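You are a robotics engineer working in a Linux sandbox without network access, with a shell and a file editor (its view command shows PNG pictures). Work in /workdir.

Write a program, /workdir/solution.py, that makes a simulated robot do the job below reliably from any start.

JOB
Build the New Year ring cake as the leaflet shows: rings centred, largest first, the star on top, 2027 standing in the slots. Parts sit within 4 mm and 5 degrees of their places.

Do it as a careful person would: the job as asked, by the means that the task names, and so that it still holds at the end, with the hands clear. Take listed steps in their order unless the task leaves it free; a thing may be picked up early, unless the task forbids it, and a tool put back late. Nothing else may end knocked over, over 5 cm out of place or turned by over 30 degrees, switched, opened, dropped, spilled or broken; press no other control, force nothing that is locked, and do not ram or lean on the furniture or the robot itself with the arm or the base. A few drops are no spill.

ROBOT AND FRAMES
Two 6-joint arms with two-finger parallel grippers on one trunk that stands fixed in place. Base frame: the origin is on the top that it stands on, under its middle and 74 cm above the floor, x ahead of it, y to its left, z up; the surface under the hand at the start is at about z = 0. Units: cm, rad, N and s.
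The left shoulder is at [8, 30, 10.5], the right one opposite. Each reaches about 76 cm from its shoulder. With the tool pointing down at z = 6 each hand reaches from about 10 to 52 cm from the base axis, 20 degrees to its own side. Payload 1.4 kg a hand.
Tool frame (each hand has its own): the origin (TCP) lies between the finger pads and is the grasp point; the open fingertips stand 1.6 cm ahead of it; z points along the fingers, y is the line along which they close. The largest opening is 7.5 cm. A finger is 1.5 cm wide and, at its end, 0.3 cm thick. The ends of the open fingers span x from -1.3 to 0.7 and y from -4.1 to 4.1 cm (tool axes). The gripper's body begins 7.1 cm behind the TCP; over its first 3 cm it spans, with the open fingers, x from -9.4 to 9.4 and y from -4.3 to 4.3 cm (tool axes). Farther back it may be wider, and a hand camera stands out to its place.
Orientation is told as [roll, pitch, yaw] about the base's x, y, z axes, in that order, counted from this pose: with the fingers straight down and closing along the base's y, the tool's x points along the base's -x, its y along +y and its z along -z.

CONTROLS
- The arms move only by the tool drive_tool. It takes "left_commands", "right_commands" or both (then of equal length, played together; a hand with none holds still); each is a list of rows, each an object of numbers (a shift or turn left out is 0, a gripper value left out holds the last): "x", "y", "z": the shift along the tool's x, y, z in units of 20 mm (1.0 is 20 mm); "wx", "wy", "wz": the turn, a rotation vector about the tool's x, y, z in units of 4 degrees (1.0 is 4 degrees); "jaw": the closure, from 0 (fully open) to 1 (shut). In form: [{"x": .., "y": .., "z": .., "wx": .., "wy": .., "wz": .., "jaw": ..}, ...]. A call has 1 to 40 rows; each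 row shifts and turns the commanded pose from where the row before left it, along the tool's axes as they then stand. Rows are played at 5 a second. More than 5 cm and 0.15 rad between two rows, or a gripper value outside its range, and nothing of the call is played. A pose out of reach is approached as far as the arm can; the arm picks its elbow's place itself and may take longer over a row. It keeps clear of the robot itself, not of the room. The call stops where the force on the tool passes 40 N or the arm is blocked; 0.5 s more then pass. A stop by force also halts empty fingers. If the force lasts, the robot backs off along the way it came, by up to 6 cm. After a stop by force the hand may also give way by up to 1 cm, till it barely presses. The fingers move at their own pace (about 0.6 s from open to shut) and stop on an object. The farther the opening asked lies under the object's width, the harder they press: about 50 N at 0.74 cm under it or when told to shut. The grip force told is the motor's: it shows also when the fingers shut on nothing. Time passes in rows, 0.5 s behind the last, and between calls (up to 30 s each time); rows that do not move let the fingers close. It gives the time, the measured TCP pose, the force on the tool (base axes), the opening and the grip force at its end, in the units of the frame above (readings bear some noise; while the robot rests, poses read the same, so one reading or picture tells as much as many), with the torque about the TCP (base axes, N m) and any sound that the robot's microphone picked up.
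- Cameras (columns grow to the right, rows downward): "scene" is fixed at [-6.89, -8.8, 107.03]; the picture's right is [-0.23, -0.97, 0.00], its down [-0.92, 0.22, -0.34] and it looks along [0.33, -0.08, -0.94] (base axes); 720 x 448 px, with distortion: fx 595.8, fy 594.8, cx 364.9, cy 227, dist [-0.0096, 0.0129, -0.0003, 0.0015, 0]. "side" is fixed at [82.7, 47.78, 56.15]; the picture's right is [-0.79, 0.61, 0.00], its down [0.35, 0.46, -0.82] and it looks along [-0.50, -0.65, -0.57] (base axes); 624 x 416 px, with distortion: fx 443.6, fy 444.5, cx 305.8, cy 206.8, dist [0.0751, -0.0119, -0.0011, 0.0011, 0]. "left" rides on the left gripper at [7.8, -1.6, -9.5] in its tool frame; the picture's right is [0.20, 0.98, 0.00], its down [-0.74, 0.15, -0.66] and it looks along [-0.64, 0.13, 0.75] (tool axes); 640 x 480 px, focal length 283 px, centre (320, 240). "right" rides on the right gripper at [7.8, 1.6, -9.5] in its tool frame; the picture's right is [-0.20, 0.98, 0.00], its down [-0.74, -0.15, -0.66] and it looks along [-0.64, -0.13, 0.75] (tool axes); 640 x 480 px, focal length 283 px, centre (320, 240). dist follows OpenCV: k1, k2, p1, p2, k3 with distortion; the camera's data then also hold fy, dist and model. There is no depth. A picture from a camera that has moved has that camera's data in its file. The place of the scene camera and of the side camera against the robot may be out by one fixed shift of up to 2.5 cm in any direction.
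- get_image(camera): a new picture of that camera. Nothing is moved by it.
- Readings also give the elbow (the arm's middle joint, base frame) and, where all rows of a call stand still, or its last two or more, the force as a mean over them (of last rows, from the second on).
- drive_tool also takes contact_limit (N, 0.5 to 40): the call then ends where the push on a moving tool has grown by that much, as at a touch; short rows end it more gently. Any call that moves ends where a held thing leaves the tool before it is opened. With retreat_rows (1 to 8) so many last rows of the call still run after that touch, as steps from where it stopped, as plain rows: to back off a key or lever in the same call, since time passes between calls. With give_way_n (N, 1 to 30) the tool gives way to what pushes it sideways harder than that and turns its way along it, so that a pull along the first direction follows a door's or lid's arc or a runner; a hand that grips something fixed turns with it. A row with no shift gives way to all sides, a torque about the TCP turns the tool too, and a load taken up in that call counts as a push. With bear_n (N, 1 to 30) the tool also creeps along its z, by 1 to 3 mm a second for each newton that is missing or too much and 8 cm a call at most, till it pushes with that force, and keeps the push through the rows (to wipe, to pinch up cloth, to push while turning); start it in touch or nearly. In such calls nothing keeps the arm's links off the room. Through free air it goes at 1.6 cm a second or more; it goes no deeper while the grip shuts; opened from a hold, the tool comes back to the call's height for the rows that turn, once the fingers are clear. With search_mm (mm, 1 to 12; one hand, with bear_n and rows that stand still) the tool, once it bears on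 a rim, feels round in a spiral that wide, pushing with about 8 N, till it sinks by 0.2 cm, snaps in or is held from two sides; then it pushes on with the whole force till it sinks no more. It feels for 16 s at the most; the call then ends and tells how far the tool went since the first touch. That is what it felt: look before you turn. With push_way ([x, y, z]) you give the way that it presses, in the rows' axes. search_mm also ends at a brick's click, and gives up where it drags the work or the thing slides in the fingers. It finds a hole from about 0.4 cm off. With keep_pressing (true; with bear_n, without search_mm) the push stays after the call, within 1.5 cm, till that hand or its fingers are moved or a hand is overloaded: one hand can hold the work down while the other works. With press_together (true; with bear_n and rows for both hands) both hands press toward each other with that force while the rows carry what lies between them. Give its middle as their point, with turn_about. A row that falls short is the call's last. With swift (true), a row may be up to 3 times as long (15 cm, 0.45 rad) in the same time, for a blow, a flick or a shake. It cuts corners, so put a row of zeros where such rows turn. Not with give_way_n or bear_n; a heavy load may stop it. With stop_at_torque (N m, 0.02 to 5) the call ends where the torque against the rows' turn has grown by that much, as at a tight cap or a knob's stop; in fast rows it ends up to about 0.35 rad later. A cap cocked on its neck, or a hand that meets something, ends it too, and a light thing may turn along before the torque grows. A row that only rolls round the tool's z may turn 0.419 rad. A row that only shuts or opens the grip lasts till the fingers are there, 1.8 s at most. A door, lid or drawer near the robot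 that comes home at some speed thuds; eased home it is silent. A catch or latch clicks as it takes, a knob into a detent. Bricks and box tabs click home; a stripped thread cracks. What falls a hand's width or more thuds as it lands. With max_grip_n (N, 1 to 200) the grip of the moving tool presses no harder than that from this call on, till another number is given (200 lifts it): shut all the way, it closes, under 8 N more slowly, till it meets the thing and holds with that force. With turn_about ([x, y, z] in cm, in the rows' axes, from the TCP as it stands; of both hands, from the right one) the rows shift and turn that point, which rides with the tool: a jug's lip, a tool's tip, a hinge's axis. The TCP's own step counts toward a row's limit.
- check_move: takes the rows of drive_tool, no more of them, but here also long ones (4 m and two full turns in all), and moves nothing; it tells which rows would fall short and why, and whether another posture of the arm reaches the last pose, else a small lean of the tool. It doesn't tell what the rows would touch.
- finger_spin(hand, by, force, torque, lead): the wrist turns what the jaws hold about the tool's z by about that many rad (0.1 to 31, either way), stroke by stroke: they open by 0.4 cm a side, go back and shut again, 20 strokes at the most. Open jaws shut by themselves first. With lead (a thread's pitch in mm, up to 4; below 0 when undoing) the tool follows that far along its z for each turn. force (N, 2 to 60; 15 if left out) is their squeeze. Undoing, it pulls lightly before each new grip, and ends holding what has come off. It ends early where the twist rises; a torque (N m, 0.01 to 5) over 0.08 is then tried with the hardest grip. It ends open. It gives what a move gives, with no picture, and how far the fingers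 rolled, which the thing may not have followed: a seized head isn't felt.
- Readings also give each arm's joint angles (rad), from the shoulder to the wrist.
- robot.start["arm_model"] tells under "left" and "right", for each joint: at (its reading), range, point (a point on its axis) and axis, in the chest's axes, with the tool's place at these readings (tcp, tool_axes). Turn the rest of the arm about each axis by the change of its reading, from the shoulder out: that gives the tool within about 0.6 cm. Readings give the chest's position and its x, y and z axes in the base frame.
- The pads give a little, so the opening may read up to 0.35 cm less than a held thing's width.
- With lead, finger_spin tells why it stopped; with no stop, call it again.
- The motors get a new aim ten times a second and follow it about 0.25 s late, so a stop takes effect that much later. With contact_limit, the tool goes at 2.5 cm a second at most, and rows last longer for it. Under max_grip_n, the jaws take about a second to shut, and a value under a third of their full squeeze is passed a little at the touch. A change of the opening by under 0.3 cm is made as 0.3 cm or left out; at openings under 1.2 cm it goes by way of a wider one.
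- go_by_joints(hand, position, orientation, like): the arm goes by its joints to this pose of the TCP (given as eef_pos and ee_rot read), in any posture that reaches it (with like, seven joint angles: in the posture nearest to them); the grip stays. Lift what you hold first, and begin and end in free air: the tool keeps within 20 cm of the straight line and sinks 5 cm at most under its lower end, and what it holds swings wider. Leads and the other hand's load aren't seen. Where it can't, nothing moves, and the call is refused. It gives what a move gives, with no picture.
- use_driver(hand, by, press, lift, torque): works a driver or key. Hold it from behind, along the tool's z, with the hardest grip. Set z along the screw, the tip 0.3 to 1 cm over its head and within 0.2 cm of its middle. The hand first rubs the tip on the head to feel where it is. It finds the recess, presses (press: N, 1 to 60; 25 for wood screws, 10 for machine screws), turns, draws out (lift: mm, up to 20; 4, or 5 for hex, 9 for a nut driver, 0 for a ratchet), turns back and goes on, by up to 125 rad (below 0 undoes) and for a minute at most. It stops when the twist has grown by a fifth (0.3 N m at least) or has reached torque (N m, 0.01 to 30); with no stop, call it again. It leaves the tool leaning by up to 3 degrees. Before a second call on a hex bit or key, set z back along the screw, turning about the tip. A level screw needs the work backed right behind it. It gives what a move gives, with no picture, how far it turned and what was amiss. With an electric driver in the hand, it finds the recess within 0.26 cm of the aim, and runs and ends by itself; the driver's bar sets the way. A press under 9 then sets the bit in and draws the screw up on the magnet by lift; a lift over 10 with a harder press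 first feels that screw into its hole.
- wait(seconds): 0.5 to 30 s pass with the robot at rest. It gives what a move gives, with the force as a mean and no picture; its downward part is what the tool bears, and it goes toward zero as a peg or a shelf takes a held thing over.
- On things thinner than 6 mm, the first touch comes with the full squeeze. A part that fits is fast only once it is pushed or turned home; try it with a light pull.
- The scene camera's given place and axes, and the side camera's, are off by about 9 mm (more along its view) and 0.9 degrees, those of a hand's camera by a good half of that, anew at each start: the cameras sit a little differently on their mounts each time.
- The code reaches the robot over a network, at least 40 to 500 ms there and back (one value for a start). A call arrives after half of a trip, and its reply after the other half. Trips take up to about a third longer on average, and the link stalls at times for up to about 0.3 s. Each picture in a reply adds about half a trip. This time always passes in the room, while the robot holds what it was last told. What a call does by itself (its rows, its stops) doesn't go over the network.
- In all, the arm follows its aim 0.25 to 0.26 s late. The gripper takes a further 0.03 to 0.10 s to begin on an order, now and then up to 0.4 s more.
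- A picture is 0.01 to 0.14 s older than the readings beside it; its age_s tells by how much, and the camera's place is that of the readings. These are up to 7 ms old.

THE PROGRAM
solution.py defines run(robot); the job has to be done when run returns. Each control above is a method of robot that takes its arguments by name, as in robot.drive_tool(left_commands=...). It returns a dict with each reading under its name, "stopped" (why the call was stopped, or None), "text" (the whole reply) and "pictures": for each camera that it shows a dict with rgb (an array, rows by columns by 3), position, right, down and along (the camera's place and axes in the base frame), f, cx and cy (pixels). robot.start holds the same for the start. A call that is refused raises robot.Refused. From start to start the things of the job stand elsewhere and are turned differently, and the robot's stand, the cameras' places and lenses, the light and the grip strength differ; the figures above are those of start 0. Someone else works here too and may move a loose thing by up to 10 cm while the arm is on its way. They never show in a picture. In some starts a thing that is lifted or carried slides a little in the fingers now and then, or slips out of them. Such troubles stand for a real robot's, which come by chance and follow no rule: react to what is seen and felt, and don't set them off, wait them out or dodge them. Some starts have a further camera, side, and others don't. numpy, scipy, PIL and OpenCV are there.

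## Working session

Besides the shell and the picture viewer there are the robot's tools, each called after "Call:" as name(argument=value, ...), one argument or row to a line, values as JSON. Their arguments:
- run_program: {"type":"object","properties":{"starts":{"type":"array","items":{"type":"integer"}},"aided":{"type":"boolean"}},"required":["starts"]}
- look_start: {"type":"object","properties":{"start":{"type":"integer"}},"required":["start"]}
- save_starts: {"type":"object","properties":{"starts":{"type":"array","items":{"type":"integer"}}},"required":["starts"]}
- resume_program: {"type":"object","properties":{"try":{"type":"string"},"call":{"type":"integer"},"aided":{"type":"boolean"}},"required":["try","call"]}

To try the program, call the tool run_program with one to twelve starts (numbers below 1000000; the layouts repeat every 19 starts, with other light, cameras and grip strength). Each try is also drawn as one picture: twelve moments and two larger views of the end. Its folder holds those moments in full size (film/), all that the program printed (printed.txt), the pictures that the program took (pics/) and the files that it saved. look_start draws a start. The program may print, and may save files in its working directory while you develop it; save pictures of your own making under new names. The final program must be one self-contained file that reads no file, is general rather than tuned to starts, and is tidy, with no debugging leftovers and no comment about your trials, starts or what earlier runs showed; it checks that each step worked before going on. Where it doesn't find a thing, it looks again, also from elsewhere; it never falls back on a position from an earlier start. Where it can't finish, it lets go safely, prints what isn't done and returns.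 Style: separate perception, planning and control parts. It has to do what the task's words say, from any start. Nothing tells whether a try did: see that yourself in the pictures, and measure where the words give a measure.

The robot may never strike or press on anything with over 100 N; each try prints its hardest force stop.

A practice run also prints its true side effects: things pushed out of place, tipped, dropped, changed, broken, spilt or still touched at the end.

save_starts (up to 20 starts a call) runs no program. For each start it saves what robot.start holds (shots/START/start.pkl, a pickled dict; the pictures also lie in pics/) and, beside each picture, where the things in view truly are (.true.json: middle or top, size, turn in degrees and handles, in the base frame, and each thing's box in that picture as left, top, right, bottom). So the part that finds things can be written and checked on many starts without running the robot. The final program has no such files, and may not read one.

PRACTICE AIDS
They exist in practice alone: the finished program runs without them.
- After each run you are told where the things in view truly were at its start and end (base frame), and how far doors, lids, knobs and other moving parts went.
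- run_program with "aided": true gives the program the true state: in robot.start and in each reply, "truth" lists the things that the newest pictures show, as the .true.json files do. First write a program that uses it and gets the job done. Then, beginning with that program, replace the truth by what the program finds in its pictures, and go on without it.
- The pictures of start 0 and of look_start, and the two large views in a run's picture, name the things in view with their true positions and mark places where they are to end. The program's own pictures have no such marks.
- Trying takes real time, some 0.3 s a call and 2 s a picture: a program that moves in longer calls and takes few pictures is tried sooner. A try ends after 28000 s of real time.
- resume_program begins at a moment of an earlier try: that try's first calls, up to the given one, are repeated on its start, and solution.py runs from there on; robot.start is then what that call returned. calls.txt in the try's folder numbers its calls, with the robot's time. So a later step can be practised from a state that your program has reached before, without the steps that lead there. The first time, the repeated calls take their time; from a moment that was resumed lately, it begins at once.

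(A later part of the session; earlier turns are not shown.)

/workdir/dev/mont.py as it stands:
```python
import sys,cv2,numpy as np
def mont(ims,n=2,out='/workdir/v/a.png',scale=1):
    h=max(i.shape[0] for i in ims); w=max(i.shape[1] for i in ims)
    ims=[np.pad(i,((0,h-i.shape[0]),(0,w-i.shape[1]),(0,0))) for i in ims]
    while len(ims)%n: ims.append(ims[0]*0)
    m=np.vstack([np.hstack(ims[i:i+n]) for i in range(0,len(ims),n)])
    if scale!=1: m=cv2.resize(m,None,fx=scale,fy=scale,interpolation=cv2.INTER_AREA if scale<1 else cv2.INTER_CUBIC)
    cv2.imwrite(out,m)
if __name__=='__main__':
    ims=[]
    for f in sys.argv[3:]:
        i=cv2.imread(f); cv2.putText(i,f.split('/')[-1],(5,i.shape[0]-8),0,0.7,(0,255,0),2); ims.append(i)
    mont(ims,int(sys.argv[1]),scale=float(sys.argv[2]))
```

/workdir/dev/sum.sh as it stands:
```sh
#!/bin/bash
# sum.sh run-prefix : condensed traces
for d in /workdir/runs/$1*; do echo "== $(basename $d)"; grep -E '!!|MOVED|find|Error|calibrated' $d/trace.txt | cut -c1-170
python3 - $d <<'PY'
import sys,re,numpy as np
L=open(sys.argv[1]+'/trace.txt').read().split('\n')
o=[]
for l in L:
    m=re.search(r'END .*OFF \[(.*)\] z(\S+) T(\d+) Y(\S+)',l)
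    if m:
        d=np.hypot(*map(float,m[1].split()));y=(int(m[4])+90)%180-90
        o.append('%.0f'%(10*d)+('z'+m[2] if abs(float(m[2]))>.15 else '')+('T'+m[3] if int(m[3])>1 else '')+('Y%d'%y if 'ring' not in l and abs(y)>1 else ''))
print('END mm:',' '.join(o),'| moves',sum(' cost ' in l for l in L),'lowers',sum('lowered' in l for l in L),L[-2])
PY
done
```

Call:
run_program(
  starts=[1,2,7,9],
  aided=true,
)

```text
start 1: the program ran to its end; ended at 230 s after 112 calls; force stops 0; side effects: rc ring1 broken; picture: runs/026_start1/film.png
truly, at the start (base frame, cm): slate cake board middle [40.4, -20.8, 1.0], turned -93.0 degrees; almond ring middle [23.5, 13.7, 1.1], turned -91.0 degrees; almond ring middle [44.8, -60.0, 1.1], turned -95.0 degrees; almond ring middle [39.5, 1.8, 1.1], turned -91.0 degrees; almond ring middle [32.3, -46.5, 1.1], turned -95.0 degrees; almond ring middle [25.7, -60.7, 1.1], turned -95.0 degrees; almond ring middle [42.9, 16.5, 1.1], turned -91.0 degrees; almond ring middle [23.5, 13.7, 1.1], turned -91.0 degrees; almond ring middle [44.8, -60.0, 1.1], turned -95.0 degrees; almond ring middle [39.5, 1.8, 1.1], turned -91.0 degrees; almond ring middle [32.3, -46.5, 1.1], turned -95.0 degrees; chocolate star topper middle [19.5, -1.2, 3.9], turned -91.0 degrees; chocolate figure two middle [19.8, -17.6, 3.7], turned -93.0 degrees; chocolate figure zero middle [19.1, -29.6, 3.7], turned -93.0 degrees; chocolate figure two middle [19.5, -23.6, 3.7], turned -93.0 degrees; chocolate figure seven middle [20.1, -11.7, 3.7], turned -93.0 degrees
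truly, at the end (base frame, cm): slate cake board middle [40.4, -20.8, 1.0], turned -93.0 degrees; almond ring middle [42.8, -21.1, 1.9], turned -170.0 degrees; almond ring middle [44.7, -60.0, 1.1], turned -98.0 degrees; almond ring middle [39.5, 1.8, 1.1], turned -91.0 degrees; almond ring middle [32.3, -46.5, 1.1], turned -95.0 degrees; almond ring middle [25.7, -60.7, 1.1], turned -95.0 degrees; almond ring middle [42.9, 16.5, 1.1], turned -91.0 degrees; almond ring middle [23.5, 13.7, 1.1], turned -91.0 degrees; almond ring middle [44.1, -62.2, 1.1], turned -95.0 degrees; almond ring middle [39.5, 1.8, 1.1], turned -91.0 degrees; almond ring middle [32.3, -46.5, 1.1], turned -95.0 degrees; chocolate star topper middle [19.5, -1.2, 3.9], turned -91.0 degrees; chocolate figure two middle [19.8, -17.6, 3.7], turned -93.0 degrees; chocolate figure zero middle [19.1, -29.6, 3.7], turned -93.0 degrees; chocolate figure two middle [19.5, -23.6, 3.7], turned -93.0 degrees; chocolate figure seven middle [20.1, -11.7, 3.7], turned -93.0 degrees
the right arm was stopped: stopped in row 7 (right hand): the held thing left the tool; the commanded pose is now the measured one
the 14.8 cm ring is not where it was
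the 14.8 cm ring is not where it was
the 14.8 cm ring is not where it was
the 14.8 cm ring is not where it was
the 14.8 cm ring is not where it was
the 14.8 cm ring is not where it was
the 14.8 cm ring is not where it was
the 14.8 cm ring is not where it was
the 14.8 cm ring is not where it was
 run
    try: b.build()
         ~~~~~~~^^
  File "solution.py", line 1855, in build
    self.place(part)
    ~~~~~~~~~~^^^^^^
  File "solution.py", line 1879, in place
    raise Trouble(f"{part.name} could not be put in its place")
<run_path>.Trouble: the 14.8 cm ring could not be put in its place

start 2: the program ran to its end; ended at 831 s after 457 calls; force stops 0; side effects: none; picture: runs/026_start2/film.png
truly, at the start (base frame, cm): slate cake board middle [36.5, 3.8, 1.0], turned -91.0 degrees; almond ring middle [22.3, 38.5, 1.1], turned -89.0 degrees; almond ring middle [49.9, -35.0, 1.1], turned -96.0 degrees; almond ring middle [38.9, 27.4, 1.1], turned -89.0 degrees; almond ring middle [37.8, -21.1, 1.1], turned -96.0 degrees; almond ring middle [30.8, -35.1, 1.1], turned -96.0 degrees; almond ring middle [41.5, 42.3, 1.1], turned -89.0 degrees; almond ring middle [22.3, 38.5, 1.1], turned -89.0 degrees; almond ring middle [49.9, -35.0, 1.1], turned -96.0 degrees; almond ring middle [38.9, 27.4, 1.1], turned -89.0 degrees; almond ring middle [37.8, -21.1, 1.1], turned -96.0 degrees; chocolate star topper middle [19.0, 23.4, 3.9], turned -89.0 degrees; chocolate figure two middle [15.9, 6.7, 3.7], turned -105.0 degrees; chocolate figure zero middle [12.8, -4.9, 3.7], turned -105.0 degrees; chocolate figure two middle [14.3, 0.9, 3.7], turned -105.0 degrees; chocolate figure seven middle [17.4, 12.4, 3.7], turned -105.0 degrees
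truly, at the end (base frame, cm): slate cake board middle [36.5, 3.8, 1.0], turned -91.0 degrees; almond ring middle [39.0, 4.0, 1.9], turned -167.0 degrees; almond ring middle [38.9, 3.9, 3.3], turned -44.0 degrees; almond ring middle [39.0, 3.7, 4.7], turned -122.0 degrees; almond ring middle [39.0, 3.8, 6.1], turned -62.0 degrees; almond ring middle [38.9, 3.7, 7.5], turned -48.0 degrees; almond ring middle [39.0, 3.7, 8.9], turned -137.0 degrees; almond ring middle [39.1, 3.8, 10.3], turned -105.0 degrees; almond ring middle [39.1, 3.7, 11.6], turned -52.0 degrees; almond ring middle [38.5, 4.1, 13.0], turned -105.0 degrees; almond ring middle [37.8, -21.1, 1.1], turned -96.0 degrees; chocolate star topper middle [19.0, 23.4, 3.9], turned -89.0 degrees; chocolate figure two middle [15.9, 6.7, 3.7], turned -105.0 degrees; chocolate figure zero middle [12.8, -4.9, 3.7], turned -105.0 degrees; chocolate figure two middle [14.3, 0.9, 3.7], turned -105.0 degrees; chocolate figure seven middle [17.4, 12.4, 3.7], turned -105.0 degrees
the right arm was stopped: stopped in row 10 (right hand): the held thing left the tool; the commanded pose is now the measured one
row 3 steps farther than a row can; nothing moved
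the 6.4 cm ring is not in the fingers
the 6.4 cm ring is not in the fingers
row 1 steps farther than a row can; nothing moved
row 1 steps farther than a row can; nothing moved
row 1 steps farther than a row can; nothing moved
row 1 steps farther than a row can; nothing moved
row 1 steps farther than a row can; nothing moved
row 1 steps farther than a row can; nothing moved
row 1 steps farther than a row can; nothing moved
n run
    try: b.build()
         ~~~~~~~^^
  File "solution.py", line 1855, in build
    self.place(part)
    ~~~~~~~~~~^^^^^^
  File "solution.py", line 1879, in place
    raise Trouble(f"{part.name} could not be put in its place")
<run_path>.Trouble: the 6.4 cm ring could not be put in its place

start 7: the program ran to its end; ended at 2018 s after 1405 calls; force stops 0; side effects: none; picture: runs/026_start7/film.png
truly, at the start (base frame, cm): slate cake board middle [41.9, -20.5, 1.0], turned -91.0 degrees; almond ring middle [29.4, 13.1, 1.1], turned -92.0 degrees; almond ring middle [55.5, -54.5, 1.1], turned -89.0 degrees; almond ring middle [45.3, 1.0, 1.1], turned -92.0 degrees; almond ring middle [41.7, -42.3, 1.1], turned -89.0 degrees; almond ring middle [36.5, -57.1, 1.1], turned -89.0 degrees; almond ring middle [48.8, 15.7, 1.1], turned -92.0 degrees; almond ring middle [29.4, 13.1, 1.1], turned -92.0 degrees; almond ring middle [55.5, -54.5, 1.1], turned -89.0 degrees; almond ring middle [45.3, 1.0, 1.1], turned -92.0 degrees; almond ring middle [41.7, -42.3, 1.1], turned -89.0 degrees; chocolate star topper middle [25.2, -1.8, 3.9], turned -92.0 degrees; chocolate figure two middle [18.8, -19.7, 3.7], turned -76.0 degrees; chocolate figure zero middle [21.7, -31.4, 3.7], turned -76.0 degrees; chocolate figure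 two middle [20.2, -25.6, 3.7], turned -76.0 degrees; chocolate figure seven middle [17.3, -14.0, 3.7], turned -76.0 degrees
truly, at the end (base frame, cm): slate cake board middle [41.9, -20.5, 1.0], turned -91.0 degrees; almond ring middle [44.4, -20.5, 1.9], turned -165.0 degrees; almond ring middle [44.4, -20.5, 3.3], turned -33.0 degrees; almond ring middle [44.2, -20.5, 4.7], turned -138.0 degrees; almond ring middle [44.2, -20.5, 6.1], turned -59.0 degrees; almond ring middle [44.1, -20.4, 7.5], turned -44.0 degrees; almond ring middle [43.9, -20.5, 8.9], turned -80.0 degrees; almond ring middle [43.8, -20.4, 10.3], turned -118.0 degrees; almond ring middle [43.4, -20.3, 11.7], turned -75.0 degrees; almond ring middle [43.3, -20.2, 13.1], turned -105.0 degrees; almond ring middle [28.1, -14.5, 1.4], turned 73.0 degrees; chocolate star topper middle [57.2, -21.4, 1.2], turned -144.0 degrees; chocolate figure two middle [18.8, -19.7, 3.7], turned -76.0 degrees; chocolate figure zero middle [21.7, -31.4, 3.7], turned -76.0 degrees; chocolate figure two middle [20.2, -25.6, 3.7], turned -76.0 degrees; chocolate figure seven middle [17.3, -14.0, 3.7], turned -76.0 degrees
the right arm was stopped: stopped in row 6 (right hand): the held thing left the tool; the commanded pose is now the measured one
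the star does not go into its seat
the star does not go into its seat
the star does not go into its seat
the star does not go into its seat
the star does not go into its seat
the star is not where it was
(part)
    ~~~~~~~~~~^^^^^^
  File "solution.py", line 1871, in place
    self.find(part)
    ~~~~~~~~~^^^^^^
  File "solution.py", line 2013, in find
    if true_of(part)['tilt'] > 10: raise RuntimeError('tilted')
                                   ^^^^^^^^^^^^^^^^^^^^^^^^^^^^
RuntimeError: tilted

start 9: the program ran to its end; ended at 966 s after 603 calls; force stops 0; side effects: none; picture: runs/026_start9/film.png
truly, at the start (base frame, cm): slate cake board middle [42.9, -21.2, 1.0], turned -93.0 degrees; almond ring middle [29.4, 13.5, 1.1], turned -91.0 degrees; almond ring middle [52.7, -56.5, 1.1], turned -83.0 degrees; almond ring middle [45.6, 1.8, 1.1], turned -91.0 degrees; almond ring middle [37.8, -45.9, 1.1], turned -83.0 degrees; almond ring middle [34.2, -61.1, 1.1], turned -83.0 degrees; almond ring middle [48.7, 16.6, 1.1], turned -91.0 degrees; almond ring middle [29.4, 13.5, 1.1], turned -91.0 degrees; almond ring middle [52.7, -56.5, 1.1], turned -83.0 degrees; almond ring middle [45.6, 1.8, 1.1], turned -91.0 degrees; almond ring middle [37.8, -45.9, 1.1], turned -83.0 degrees; chocolate star topper middle [25.5, -1.4, 3.9], turned -91.0 degrees; chocolate figure two middle [22.2, -19.1, 3.7], turned -104.0 degrees; chocolate figure zero middle [19.3, -30.8, 3.7], turned -104.0 degrees; chocolate figure two middle [20.7, -24.9, 3.7], turned -104.0 degrees; chocolate figure seven middle [23.6, -13.3, 3.7], turned -104.0 degrees
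truly, at the end (base frame, cm): slate cake board middle [42.9, -21.2, 1.0], turned -93.0 degrees; almond ring middle [45.3, -21.3, 1.9], turned -153.0 degrees; almond ring middle [45.4, -21.2, 3.3], turned -62.0 degrees; almond ring middle [45.4, -21.3, 4.7], turned -137.0 degrees; almond ring middle [45.3, -21.2, 6.1], turned -48.0 degrees; almond ring middle [45.4, -21.2, 7.5], turned -16.0 degrees; almond ring middle [45.5, -21.3, 8.9], turned -120.0 degrees; almond ring middle [45.3, -21.3, 10.3], turned -124.0 degrees; almond ring middle [45.6, -21.2, 11.7], turned -60.0 degrees; almond ring middle [45.3, -21.3, 13.1], turned -108.0 degrees; almond ring middle [45.4, -21.2, 14.5], turned -49.0 degrees; chocolate star topper middle [45.4, -21.2, 17.6], turned -94.0 degrees; chocolate figure two middle [22.1, -19.1, 3.7], turned -104.0 degrees; chocolate figure zero middle [25.4, -32.0, 0.4], turned 173.0 degrees; chocolate figure two middle [32.5, -23.1, 4.1], turned -93.0 degrees; chocolate figure seven middle [32.3, -28.1, 4.1], turned -92.0 degrees
the right arm was stopped: stopped in row 11 (right hand): the held thing left the tool; the commanded pose is now the measured one
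the 10.0 cm ring is not where it was
the right arm was stopped: stopped in row 5 (right hand): the held thing left the tool; the commanded pose is now the measured one
the right arm was stopped: stopped in row 8 (right hand): the held thing left the tool; the commanded pose is now the measured one
ure)
    ~~~~~~~~~~^^^^^^^^
  File "solution.py", line 1871, in place
    self.find(part)
    ~~~~~~~~~^^^^^^
  File "solution.py", line 2013, in find
    if true_of(part)['tilt'] > 10: raise RuntimeError('tilted')
                                   ^^^^^^^^^^^^^^^^^^^^^^^^^^^^
RuntimeError: tilted
```

```bash
cd /workdir; dev/sum.sh 026
```

```text
== 026_start1
  49 calibrated right 9 [-0.61  0.34] [ 0.41  0.21 -0.86 -1.05  2.15 -0.42]
 131    ** MOVED almond ring7.6 [44.8, -60.0, 1.1] -95.0 -> [44.7, -60.9, 1.1] -95.0 tilt 0
 135    ** MOVED almond ring7.6 [44.6, -61.1, 1.1] -95.0 -> [44.1, -62.2, 1.1] -95.0 tilt 0
 140 !! the right arm was stopped: stopped in row 7 (right hand): the held thing left the tool; the commanded pose is now the measured one
 144 find {'name': 'almond ring', 'centre': [44.7, -60.0, 1.1], 'size': [14.8, 14.8, 1.4], 'yaw': -98.0, 'tilt': 0, 'foot_top_z': [0.4, 1.8]}
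 149 !! the 14.8 cm ring is not where it was
 154 find {'name': 'almond ring', 'centre': [44.7, -60.0, 1.1], 'size': [14.8, 14.8, 1.4], 'yaw': -98.0, 'tilt': 0, 'foot_top_z': [0.4, 1.8]}
 159 !! the 14.8 cm ring is not where it was
 164 find {'name': 'almond ring', 'centre': [44.7, -60.0, 1.1], 'size': [14.8, 14.8, 1.4], 'yaw': -98.0, 'tilt': 0, 'foot_top_z': [0.4, 1.8]}
 169 !! the 14.8 cm ring is not where it was
 174 find {'name': 'almond ring', 'centre': [44.7, -60.0, 1.1], 'size': [14.8, 14.8, 1.4], 'yaw': -98.0, 'tilt': 0, 'foot_top_z': [0.4, 1.8]}
 179 !! the 14.8 cm ring is not where it was
 184 find {'name': 'almond ring', 'centre': [44.7, -60.0, 1.1], 'size': [14.8, 14.8, 1.4], 'yaw': -98.0, 'tilt': 0, 'foot_top_z': [0.4, 1.8]}
 189 !! the 14.8 cm ring is not where it was
 194 find {'name': 'almond ring', 'centre': [44.7, -60.0, 1.1], 'size': [14.8, 14.8, 1.4], 'yaw': -98.0, 'tilt': 0, 'foot_top_z': [0.4, 1.8]}
 199 !! the 14.8 cm ring is not where it was
 204 find {'name': 'almond ring', 'centre': [44.7, -60.0, 1.1], 'size': [14.8, 14.8, 1.4], 'yaw': -98.0, 'tilt': 0, 'foot_top_z': [0.4, 1.8]}
 208 !! the 14.8 cm ring is not where it was
 214 find {'name': 'almond ring', 'centre': [44.7, -60.0, 1.1], 'size': [14.8, 14.8, 1.4], 'yaw': -98.0, 'tilt': 0, 'foot_top_z': [0.4, 1.8]}
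 218 !! the 14.8 cm ring is not where it was
 224 find {'name': 'almond ring', 'centre': [44.7, -60.0, 1.1], 'size': [14.8, 14.8, 1.4], 'yaw': -98.0, 'tilt': 0, 'foot_top_z': [0.4, 1.8]}
 228 !! the 14.8 cm ring is not where it was
END mm: 2 391z-2.2 230z-3.6 277z-5.0 433z-6.4 374z-7.8 397z-9.2 413z-10.6 230z-12.0 277z-13.4 306z-13.8Y2 118z-0.4 163z-0.4 106z-0.4 188z-0.4 | moves 11 lowers 0  230 cpu 16
== 026_start2
  47 calibrated left 9 [-0.49 -0.31] [ 1.18 -0.05 -0.22 -0.23  1.01  0.94]
 154 calibrated right 9 [-1.23 -0.13] [ 0.49 -0.1  -1.74 -2.83  1.36 -1.38]
 592 !! the right arm was stopped: stopped in row 10 (right hand): the held thing left the tool; the commanded pose is now the measured one
 598 find {'name': 'almond ring', 'centre': [48.1, -23.8, 1.1], 'size': [7.6, 7.6, 1.4], 'yaw': -69.0, 'tilt': 0, 'foot_top_z': [0.4, 1.8]}
 732 !! row 3 steps farther than a row can; nothing moved
 762 !! the 6.4 cm ring is not in the fingers
 774 find {'name': 'almond ring', 'centre': [38.5, 4.1, 13.0], 'size': [6.4, 6.4, 1.4], 'yaw': -105.0, 'tilt': 0, 'foot_top_z': [12.3, 13.7]}
 814 !! the 6.4 cm ring is not in the fingers
 826 find {'name': 'almond ring', 'centre': [38.5, 4.1, 13.0], 'size': [6.4, 6.4, 1.4], 'yaw': -105.0, 'tilt': 0, 'foot_top_z': [12.3, 13.7]}
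 826 !! row 1 steps farther than a row can; nothing moved
 826 !! row 1 steps farther than a row can; nothing moved
 826 !! row 1 steps farther than a row can; nothing moved
 826 !! row 1 steps farther than a row can; nothing moved
 826 !! row 1 steps farther than a row can; nothing moved
 826 !! row 1 steps farther than a row can; nothing moved
 826 !! row 1 steps farther than a row can; nothing moved
END mm: 2 2 1 0 1 1 1 1 6 249z-13.4 280z-13.8Y2 115z-0.4Y-14 177z-0.4Y-14 119z-0.4Y-14 182z-0.4Y-14 | moves 21 lowers 0  831 cpu 43
== 026_start7
  49 calibrated right 9 [-0.33  0.53] [-1.14  0.4   0.09 -0.56 -0.67 -2.55]
 141 !! the right arm was stopped: stopped in row 6 (right hand): the held thing left the tool; the commanded pose is now the measured one
 145 find {'name': 'almond ring', 'centre': [59.3, -41.3, 1.5], 'size': [14.8, 14.8, 1.4], 'yaw': -78.0, 'tilt': 3, 'foot_top_z': [0.3, 2.7]}
 412 calibrated left 7 [0.5  0.16] [ 0.18  0.79 -0.03  1.37  0.92  1.56]
 856    ** MOVED almond ring5.2 [44.0, -20.4, 14.5] -61.0 -> [43.7, -20.5, 14.5] -61.0 tilt 0
 928    ** MOVED almond ring5.2 [43.1, -20.6, 14.5] -62.0 -> [42.7, -20.5, 14.5] -62.0 tilt 0
1102 !! the star does not go into its seat
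1276    ** MOVED almond ring5.2 [42.0, -20.6, 14.5] -64.0 -> [42.4, -20.5, 14.4] -65.0 tilt 0
1283 !! the star does not go into its seat
1472 !! the star does not go into its seat
1667 !! the star does not go into its seat
1768    ** MOVED almond ring5.2 [41.7, -20.4, 14.4] -65.0 -> [41.8, -20.4, 14.5] -65.0 tilt 7
1770    ** MOVED almond ring5.2 [41.8, -20.4, 14.5] -66.0 -> [41.7, -20.4, 14.4] -66.0 tilt 0
1772    ** MOVED almond ring5.2 [41.7, -20.4, 14.4] -66.0 -> [41.3, -20.4, 14.5] -67.0 tilt 0
1848    ** MOVED almond ring5.2 [41.3, -20.4, 14.5] -67.0 -> [41.6, -20.4, 14.5] -67.0 tilt 0
1857 !! the star does not go into its seat
2004    ** MOVED almond ring5.2 [41.2, -20.4, 14.5] -68.0 -> [40.9, -20.4, 14.5] -70.0 tilt 4
2007    ** MOVED almond ring5.2 [40.9, -20.4, 14.5] -70.0 -> [28.1, -14.5, 1.5] 72.0 tilt 158
2010 !! the star is not where it was
2016 find {'name': 'chocolate star topper', 'centre': [57.2, -21.4, 1.2], 'size': [4.4, 3.4, 6.9], 'yaw': -144.0, 'tilt': 105, 'foot_top_z': [-1.6, 4.0]}
    self.find(part)
  File "solution.py", line 2013, in find
    if true_of(part)['tilt'] > 10: raise RuntimeError('tilted')
RuntimeError: tilted
END mm: 0 0 2 2 3 5 6 10 12 174z-14.2T159 128z-15.8T105Y-53 147z-0.4Y15 169z-0.4Y15 117z-0.4Y15 198z-0.4Y15 | moves 23 lowers 55 2018 cpu 121
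== 026_start9
  49 calibrated right 9 [ 0.48 -0.04] [-1.17  0.52 -1.15  1.3  -2.5  -2.67]
 146 !! the right arm was stopped: stopped in row 11 (right hand): the held thing left the tool; the commanded pose is now the measured one
 151 find {'name': 'almond ring', 'centre': [52.1, -56.7, 1.1], 'size': [14.8, 14.8, 1.4], 'yaw': -83.0, 'tilt': 0, 'foot_top_z': [0.4, 1.8]}
 485 calibrated left 9 [ 0.56 -0.76] [ 0.46  0.23  0.28  2.19 -0.72  4.43]
 503 !! the 10.0 cm ring is not where it was
 512 find {'name': 'almond ring', 'centre': [40.5, 11.4, 1.1], 'size': [10.0, 10.0, 1.4], 'yaw': -91.0, 'tilt': 0, 'foot_top_z': [0.4, 1.8]}
 684 !! the right arm was stopped: stopped in row 5 (right hand): the held thing left the tool; the commanded pose is now the measured one
 689 find {'name': 'almond ring', 'centre': [52.8, -56.3, 1.1], 'size': [7.6, 7.6, 1.4], 'yaw': -78.0, 'tilt': 0, 'foot_top_z': [0.4, 1.8]}
 957 !! the right arm was stopped: stopped in row 8 (right hand): the held thing left the tool; the commanded pose is now the measured one
 964 find {'name': 'chocolate figure zero', 'centre': [25.4, -32.0, 0.4], 'size': [3.4, 0.8, 5.9], 'yaw': 173.0, 'tilt': 90, 'foot_top_z': [0.0, 0.8]}
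    self.find(part)
  File "solution.py", line 2013, in find
    if true_of(part)['tilt'] > 10: raise RuntimeError('tilted')
RuntimeError: tilted
END mm: 1 1 0 2 1 1 1 2 1 1 1 125z-0.4Y-11 157z-1.2T90Y86 1 1 | moves 22 lowers 3  966 cpu 62
```

```bash
cd /workdir; grep -A16 -m1 ' the 14.8 cm ring right' runs/026_start1/trace.txt | cut -c1-175; echo; grep -E 'judged| cost |rest 0.5' runs/026_start7/trace.txt | head -42 | cut -c1-150
```

```text
 110 the 14.8 cm ring right cost 2.8 width 1.5 pitch -0.3 [ 44.8 -60.    0.4] -> [ 42.9  -20.93   2.6 ]
 116     #19 rest 1.5  0.98/161 step [-0.28 -0.34  0.24] err [-0.28 -0.33  0.24] T1/0 
 123     #20 rest 0.4  0.94/148 step [-0.1  -0.01 -0.03] err [-0.38 -0.34  0.21] T1/0 
 131    ** MOVED almond ring7.6 [44.8, -60.0, 1.1] -95.0 -> [44.7, -60.9, 1.1] -95.0 tilt 0
 131     #21 held 0.80 1.00/18 [ 0.11 -0.07  0.01 -0.03 -0.02 -0.04  0.75] err [-0.86 -1.86  0.11] T1/0 
 135    ** MOVED almond ring7.6 [44.6, -61.1, 1.1] -95.0 -> [44.1, -62.2, 1.1] -95.0 tilt 0
 140 !! the right arm was stopped: stopped in row 7 (right hand): the held thing left the tool; the commanded pose is now the measured one
 144 find {'name': 'almond ring', 'centre': [44.7, -60.0, 1.1], 'size': [14.8, 14.8, 1.4], 'yaw': -98.0, 'tilt': 0, 'foot_top_z': [0.4, 1.8]}
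 144 the 14.8 cm ring right cost 2.7 width 1.5 pitch -0.3 [ 44.7 -60.    0.4] -> [ 42.9  -20.93   2.6 ]
 149     #23 rest 1.5  0.30/53 step [ 0.34 -0.3  -0.05] err [ 0.34 -0.3  -0.05] T0/0 
 149 !! the 14.8 cm ring is not where it was
 154 find {'name': 'almond ring', 'centre': [44.7, -60.0, 1.1], 'size': [14.8, 14.8, 1.4], 'yaw': -98.0, 'tilt': 0, 'foot_top_z': [0.4, 1.8]}
 154 the 14.8 cm ring right cost 2.7 width 1.5 pitch -0.3 [ 44.7 -60.    0.4] -> [ 42.9  -20.93   2.6 ]
 159     #25 rest 1.5  0.28/55 step [ 0.41 -1.71 -0.7 ] err [ 0.42 -1.7  -0.7 ] T1/0 
 159 !! the 14.8 cm ring is not where it was
 164 find {'name': 'almond ring', 'centre': [44.7, -60.0, 1.1], 'size': [14.8, 14.8, 1.4], 'yaw': -98.0, 'tilt': 0, 'foot_top_z': [0.4, 1.8]}
 164 the 14.8 cm ring right cost 2.7 width 1.5 pitch -0.3 [ 44.7 -60.    0.4] -> [ 42.9  -20.93   2.6 ]

  49 the 16.0 cm ring right cost 2.5 width 1.5 pitch -0.3 [29.4 13.1  0.4] -> [ 44.4  -20.54   1.2 ]
 105     #17 rest 0.5  0.88/230 step [ 0.    0.05 -0.14] err [-0.06 -0.04 -0.07] T0/0 OFF [0.   0.04] z0.0 T0 Y-74
 105         judged [-0.03  0.05 -0.17] board 0.94/131
 105 the 14.8 cm ring right cost 4.8 width 1.5 pitch -0.6 [ 55.5 -54.5   0.4] -> [ 44.4  -20.54   2.6 ]
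 145 the 14.8 cm ring right cost 4.1 width 1.5 pitch -0.5 [ 59.3 -41.3   0.3] -> [ 44.4  -20.54   2.6 ]
 203     #30 rest 0.5  0.79/177 step [ 0.08 -0.02 -0.19] err [ 0.02 -0.2  -0.21] T0/0 OFF [ 0.   -0.06] z0.0 T0 Y58
 203         judged [ 0.06 -0.03 -0.19] board 1.00/69
 203 the 13.6 cm ring right cost 2.8 width 1.5 pitch -0.3 [45.3  1.   0.4] -> [ 44.4  -20.54   4.  ]
 262     #40 rest 0.5  0.87/203 step [-0.04  0.15 -0.13] err [ 0.01 -0.06 -0.08] T0/0 OFF [-0.1   0.04] z0.0 T0 Y-47
 262         judged [-0.09  0.03 -0.18] board 1.00/94
 262 the 12.4 cm ring right cost 1.7 width 1.5 pitch -0.1 [ 41.7 -42.3   0.4] -> [ 44.4  -20.54   5.4 ]
 321     #50 rest 0.5  0.91/189 step [-0.1   0.2  -0.28] err [-0.05 -0.01 -0.19] T0/0 OFF [0.   0.04] z0.0 T0 Y32
 321         judged [-0.01  0.01 -0.17] board 1.00/106
 321 the 11.2 cm ring right cost 1.7 width 1.5 pitch -0.2 [ 36.5 -57.1   0.4] -> [ 44.4  -20.54   6.8 ]
 371     #58 rest 0.5  0.86/178 step [ 0.02 -0.08 -0.27] err [-0.02 -0.06 -0.17] T0/0 OFF [0.   0.04] z0.0 T0 Y47
 371         judged [ 0.01  0.   -0.19] board 1.00/101
 412 the 10.0 cm ring left cost 14.2 width 1.5 pitch -0.1 [48.8 15.7  0.4] -> [41.9 12.5  0.4]
 462     #75 rest 0.5  0.88/174 step [-0.07 -0.07 -0.42] err [-0.49  0.09 -0.42] T0/0 OFF [-2.1  32.84] z-7.8 T0 Y45
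 462         judged [-2.6  32.93 -8.22] board 0.64/104
 471 the 10.0 cm ring right cost 4.1 width 1.5 pitch -0.5 [41.8  12.39 -0.02] -> [ 44.4  -20.54   8.2 ]
 523     #84 rest 0.5  0.79/155 step [ 0.03  0.04 -0.15] err [-0.05 -0.18 -0.19] T0/0 OFF [ 0.   -0.06] z0.0 T0 Y11
 523         judged [-0.01 -0.06 -0.19] board 1.00/56
 523 the 8.8 cm ring right cost 1.4 width 1.5 pitch -0.2 [29.4 13.1  0.4] -> [ 44.4  -20.54   9.6 ]
 562     #91 rest 0.5  0.90/159 step [ 0.06  0.07 -0.18] err [-0.05 -0.05 -0.19] T0/0 OFF [ 0.1  -0.06] z0.0 T0 Y-27
 562         judged [ 0.07 -0.06 -0.16] board 1.00/108
 562 the 7.6 cm ring right cost 2.4 width 1.5 pitch -0.4 [ 55.5 -54.4   0.4] -> [ 44.4  -20.54  11.  ]
 611     #99 rest 0.5  0.86/143 step [ 0.01  0.18 -0.16] err [ 0.05  0.01 -0.15] T0/0 OFF [-0.1  -0.06] z0.0 T0 Y16
 611         judged [-0.09 -0.04 -0.18] board 1.00/82
 611 the 6.4 cm ring right cost 1.7 width 6.4 pitch -0.3 [45.3  1.   0.4] -> [ 44.4  -20.54  12.4 ]
 651     #106 rest 0.5  0.84/126 step [-0.04 -0.01 -0.26] err [-0.06 -0.13 -0.28] T0/0 OFF [-0.2  -0.06] z0.0 T0 Y-15
 651         judged [-0.25 -0.13 -0.16] board 1.00/89
 651 the 6.4 cm ring right cost 0.7 width 6.4 pitch -0.3 [ 44.14 -20.67  12.24] -> [ 44.4  -20.54  12.4 ]
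 694     #114 rest 0.5  0.85/127 step [ 0.04  0.25 -0.19] err [-0.06 -0.06 -0.21] T0/0 OFF [0.   0.04] z0.0 T0 Y-14
 694         judged [-0.03 -0.01 -0.16] board 1.00/88
 694 the 5.2 cm ring right cost 2.0 width 5.2 pitch -0.3 [ 41.7 -42.3   0.4] -> [ 44.4  -20.54  13.8 ]
 743     #122 rest 0.5  0.86/113 step [ 0.01 -0.09 -0.2 ] err [ 0.   -0.23 -0.19] T0/0 OFF [-0.2   0.04] z0.0 T0 Y31
 743         judged [-0.21 -0.02 -0.13] board 1.00/85
 743 the 5.2 cm ring right cost 1.2 width 5.2 pitch -0.3 [ 44.19 -20.57  13.67] -> [ 44.4  -20.54  13.8 ]
 783     #130 rest 0.5  0.86/114 step [ 0.06 -0.07 -0.12] err [-0.08 -0.24 -0.16] T0/0 OFF [0.   0.04] z0.0 T0 Y30
 783         judged [-0.09 -0.02 -0.11] board 1.00/87
 783 the star right cost 2.1 width 4.3 pitch -0.4 [25.2 -1.8  0.4] -> [ 44.4  -20.54  14.2 ]
 837     #140 rest 0.5  0.85/130 step [-0.17  0.08 -0.12] err [ 0.07 -0.23 -0.22] T0/0 OFF [-0.5   0.14] z-0.1 T0 Y-1
```

```bash
cd /workdir && grep -E '^ *(7[0-9][0-9]|8[01][0-9]) ' runs/026_start2/trace.txt | cut -c1-170 | head -40
```

```text
 702     #114 rest 0.4  0.90/133 step [-0.06 -0.12  0.01] err [-0.45  0.07 -0.28] T0/0 
 708     #115 held 0.92 5.64/2 [-0.02 -0.03  0.01  0.   -0.   -0.03  0.92] err [-0.4   0.02 -0.37] T0/0 
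 710     #116 held 0.95 5.64/2 [-0.03 -0.04  0.02  0.01 -0.01 -0.04  0.92] err [-0.41  0.01 -0.4 ] T0/1 
 716     #117 held 0.62 5.64/2 [-0.47 -0.09  0.01  0.03 -0.19 -0.03  0.9 ] err [-0.29  0.24  0.4 ] T10/3 OFF [ 0.1  -0.06] z1.3 T3 Y-13
 716         seat [ 0.01  0.07 -0.07] board 1.00/70
 722     #118 held 0.60 5.64/2 [-0.47 -0.09 -0.1   0.03 -0.19 -0.03  0.88] err [-0.32  0.18  0.31] T2/1 OFF [0.2  0.04] z0.0 T1 Y-14
 722         seat [-0.06  0.04 -0.05] board 1.00/84
 727     #119 held 0.72 5.64/2 [-0.41 -0.08 -0.13  0.03 -0.14 -0.04  0.88] err [-0.2   0.08  0.04] T0/0 OFF [-0.1   0.04] z0.3 T0 Y-13
 727         seat [-0.07 -0.01 -0.04] board 1.00/88
 732 !! row 3 steps farther than a row can; nothing moved
 732 the 6.4 cm ring left cost 1.1 width 6.4 pitch -0.3 [38.09  4.52 12.36] -> [39.    3.76 12.4 ]
 736     #120 rest 1.5  0.83/123 step [ 0.48 -0.31 -0.34] err [ 0.08  0.12 -0.28] T0/0 
 746     #121 rest 0.4  0.82/122 step [-0.04 -0.01 -0.04] err [ 0.03  0.1  -0.32] T0/0 
 762 !! the 6.4 cm ring is not in the fingers
 774 find {'name': 'almond ring', 'centre': [38.5, 4.1, 13.0], 'size': [6.4, 6.4, 1.4], 'yaw': -105.0, 'tilt': 0, 'foot_top_z': [12.3, 13.7]}
 774 the 6.4 cm ring left cost 1.1 width 6.4 pitch -0.3 [38.5  4.1 12.3] -> [39.    3.76 12.4 ]
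 787     #123 rest 1.5  0.85/127 step [ 0.04  0.09 -0.28] err [ 0.04  0.09 -0.28] T0/0 
 796     #124 rest 0.4  0.86/128 step [ 0.    0.05 -0.02] err [ 0.05  0.14 -0.31] T0/0 
 814 !! the 6.4 cm ring is not in the fingers
```

```bash
cd /workdir && ls runs; for t in 11 12 13; do echo "--- t$t"; cat dev/t$t.py | cut -c1-220; done; sed -n '52,66p' runs/026_start1/calls.txt
```

```text
002_start2
003_start0
004_start11
004_start2
004_start3
005_start16
006_start4
007_start16
007_start5
008_start16
009_start0
009_start17
009_start5
009_start8
010_start5
010_start8
011_start5
011_start8
012_start5
013_start5
014_start5
015_start8
016_start8
017_start8
018_start5
018_start8
019_start17
019_start8
020_start14
021_start14
022_start14
023_start16
023_start5
024_start0
025_start1
025_start3
025_start6
026_start1
026_start2
026_start7
026_start9
--- t11
import random
def goto_ring(a, board, parts, p):
    p.pose = shift(*LAST['truth'][p.i]['centre'][:2], .4)
    t = plan_transfer(a, p, p.goal(board), surround(board, parts, p)); G, A = t.grasp, t.start
    if not np.isfinite(t.cost): return None
    a.travel(plan_route(a, a.solve(standing_back(A @ G)), surround(board, parts), p.opening), opening=p.opening)
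    f = fit_ring(a.look(), p, around(A), [1, 1, .3, .02, .02]); A[:3, 3] = origin(f.pose); T = A @ G
    a.line(lifted(T, 2.0)); a.settle(lifted(T, 2.0), .15); a.line(T, learn=False); a.settle(T, .12, 2)
    return T

def main(robot):
    L, a, board, parts = prelude(robot)
    rnd = random.Random(int(abs(robot.start['right_eef_pos'][0]) * 100))
    for p in parts[:5]:
        T = goto_ring(a, board, parts, p)
        if T is None: continue
        for k in range(7):
            w, lim = rnd.choice(((1.15, 200), (1.1, 200), (1.1, 200), (1.05, 200), (0, 7.9), (0, 6)))
            t0 = LAST['time']; S = []; bad = False
            try:
                a.set_opening(w, max_grip_n=lim); dt = LAST['time'] - t0
                for n in range(6):
                    if n: a.play([{'z': 0.0}], max_grip_n=1)
                    S.append('%.2f/%-2.0f' % (a.opening, LAST['right_grip_force'])); bad |= LAST['right_grip_force'] > 25 or LAST['right_grip_force'] < .7
            except Trouble as e: S.append('TROUBLE'); bad = True
            tr(p.level, '%.2f %3d' % (w, lim), '%.1f' % dt, *S, 'BAD' * bad)
            a.set_opening(3.0, max_grip_n=200); a.note(robot.wait(seconds=.5))
            if bad: break
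        a.line(lifted(T)); a.line(standing_back(T))
--- t12
import random
def goto_ring(a, board, parts, p):
    p.pose = shift(*LAST['truth'][p.i]['centre'][:2], .4)
    t = plan_transfer(a, p, p.goal(board), surround(board, parts, p)); G, A = t.grasp, t.start
    if not np.isfinite(t.cost): return None
    a.travel(plan_route(a, a.solve(standing_back(A @ G)), surround(board, parts), p.opening), opening=p.opening)
    f = fit_ring(a.look(), p, around(A), [1, 1, .3, .02, .02]); A[:3, 3] = origin(f.pose); T = A @ G
    a.line(lifted(T, 2.0)); a.settle(lifted(T, 2.0), .15); a.line(T, learn=False); a.settle(T, .12, 2)
    return T

MODES = ((1.0, 200), (1.05, 200), (0, 12), (0.8, 15), (0.8, 10))
def main(robot):
    L, a, board, parts = prelude(robot)
    rnd = random.Random(int(abs(robot.start['right_eef_pos'][0]) * 100))
    for p in parts[:7]:
        T = goto_ring(a, board, parts, p)
        if T is None: continue
        for k in range(8):
            w, lim = rnd.choice(MODES); fz = rnd.choice((1, 3))
            t0 = LAST['time']; S = []; bad = False; dt = 0
            try:
                a.set_opening(w, max_grip_n=lim); dt = LAST['time'] - t0
                for n in range(5):
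                    if n: a.play([{'z': 0.0}], max_grip_n=fz)
                    S.append('%.2f/%-2.0f' % (a.opening, LAST['right_grip_force'])); bad |= LAST['right_grip_force'] > 35 or LAST['right_grip_force'] < .7
            except Trouble as e: S.append('TROUBLE'); bad = True
            tr('%.2f %3d f%d' % (w, lim, fz), 'r%d' % p.level, '%.1f' % dt, *S, 'BAD' * bad)
            a.set_opening(2.6, max_grip_n=200)
            if bad: break
        a.line(lifted(T)); a.line(standing_back(T))
    tr(LAST['truth'][p.i])
--- t13
import re
def main(robot):
    a = Arm(robot, 'right')
    a.anchor(a.solve(upright(30, -30, 10) @ FINGERS_DOWN))
    def check(T, r):
        way = [forward(a.aim)] + [inverse(a.foot) @ t for t in (shift(24 - r) @ T, T)]
        rows = [dict(zip(("x", "y", "z", "wx", "wy", "wz"), (to_step(inverse(p) @ q) / np.repeat([2.0, np.radians(4)], 3)).tolist())) for p, q in zip(way, way[1:])]
        return robot.check_move(right_commands=rows)['text']
    for z in (5.5, 9):
      for yaw in (0, .4, .8, 1.2, 1.57, -1.57):
        out = []
        for pitch in (-.9, -.6, -.3, 0, .3, .6, .9):
            T = upright(6 + 6, -30, z, yaw) @ turn('y', pitch) @ FINGERS_DOWN
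            t = check(T, 6); m = re.search(r'row ([\d, ]+) \(row \d: (.*?); short by ([\d.]+) cm and ([\d.]+)', t)
            out.append('%-22s' % ('ok' if not m else '%s %s %.1f/%.2f' % (m[1].replace(', ', ''), m[2][-8:], 6 + float(m[3]), float(m[4]))))
        tr(z, '%5.2f' % yaw, *out)
52 103.9 s get_image
53 105.3 s drive_tool
54 106.5 s drive_tool
55 108.3 s drive_tool
56 110.1 s drive_tool
57 110.4 s get_image
58 115.8 s drive_tool
59 116.0 s get_image
60 118.1 s drive_tool
61 119.3 s drive_tool
62 120.5 s drive_tool
63 121.9 s drive_tool
64 123.0 s drive_tool
65 123.3 s get_image
66 125.5 s drive_tool
```

```bash
cd /workdir/dev && python3 v1.py 026_start1 20 21 23 25
```

```text
(no output)
```

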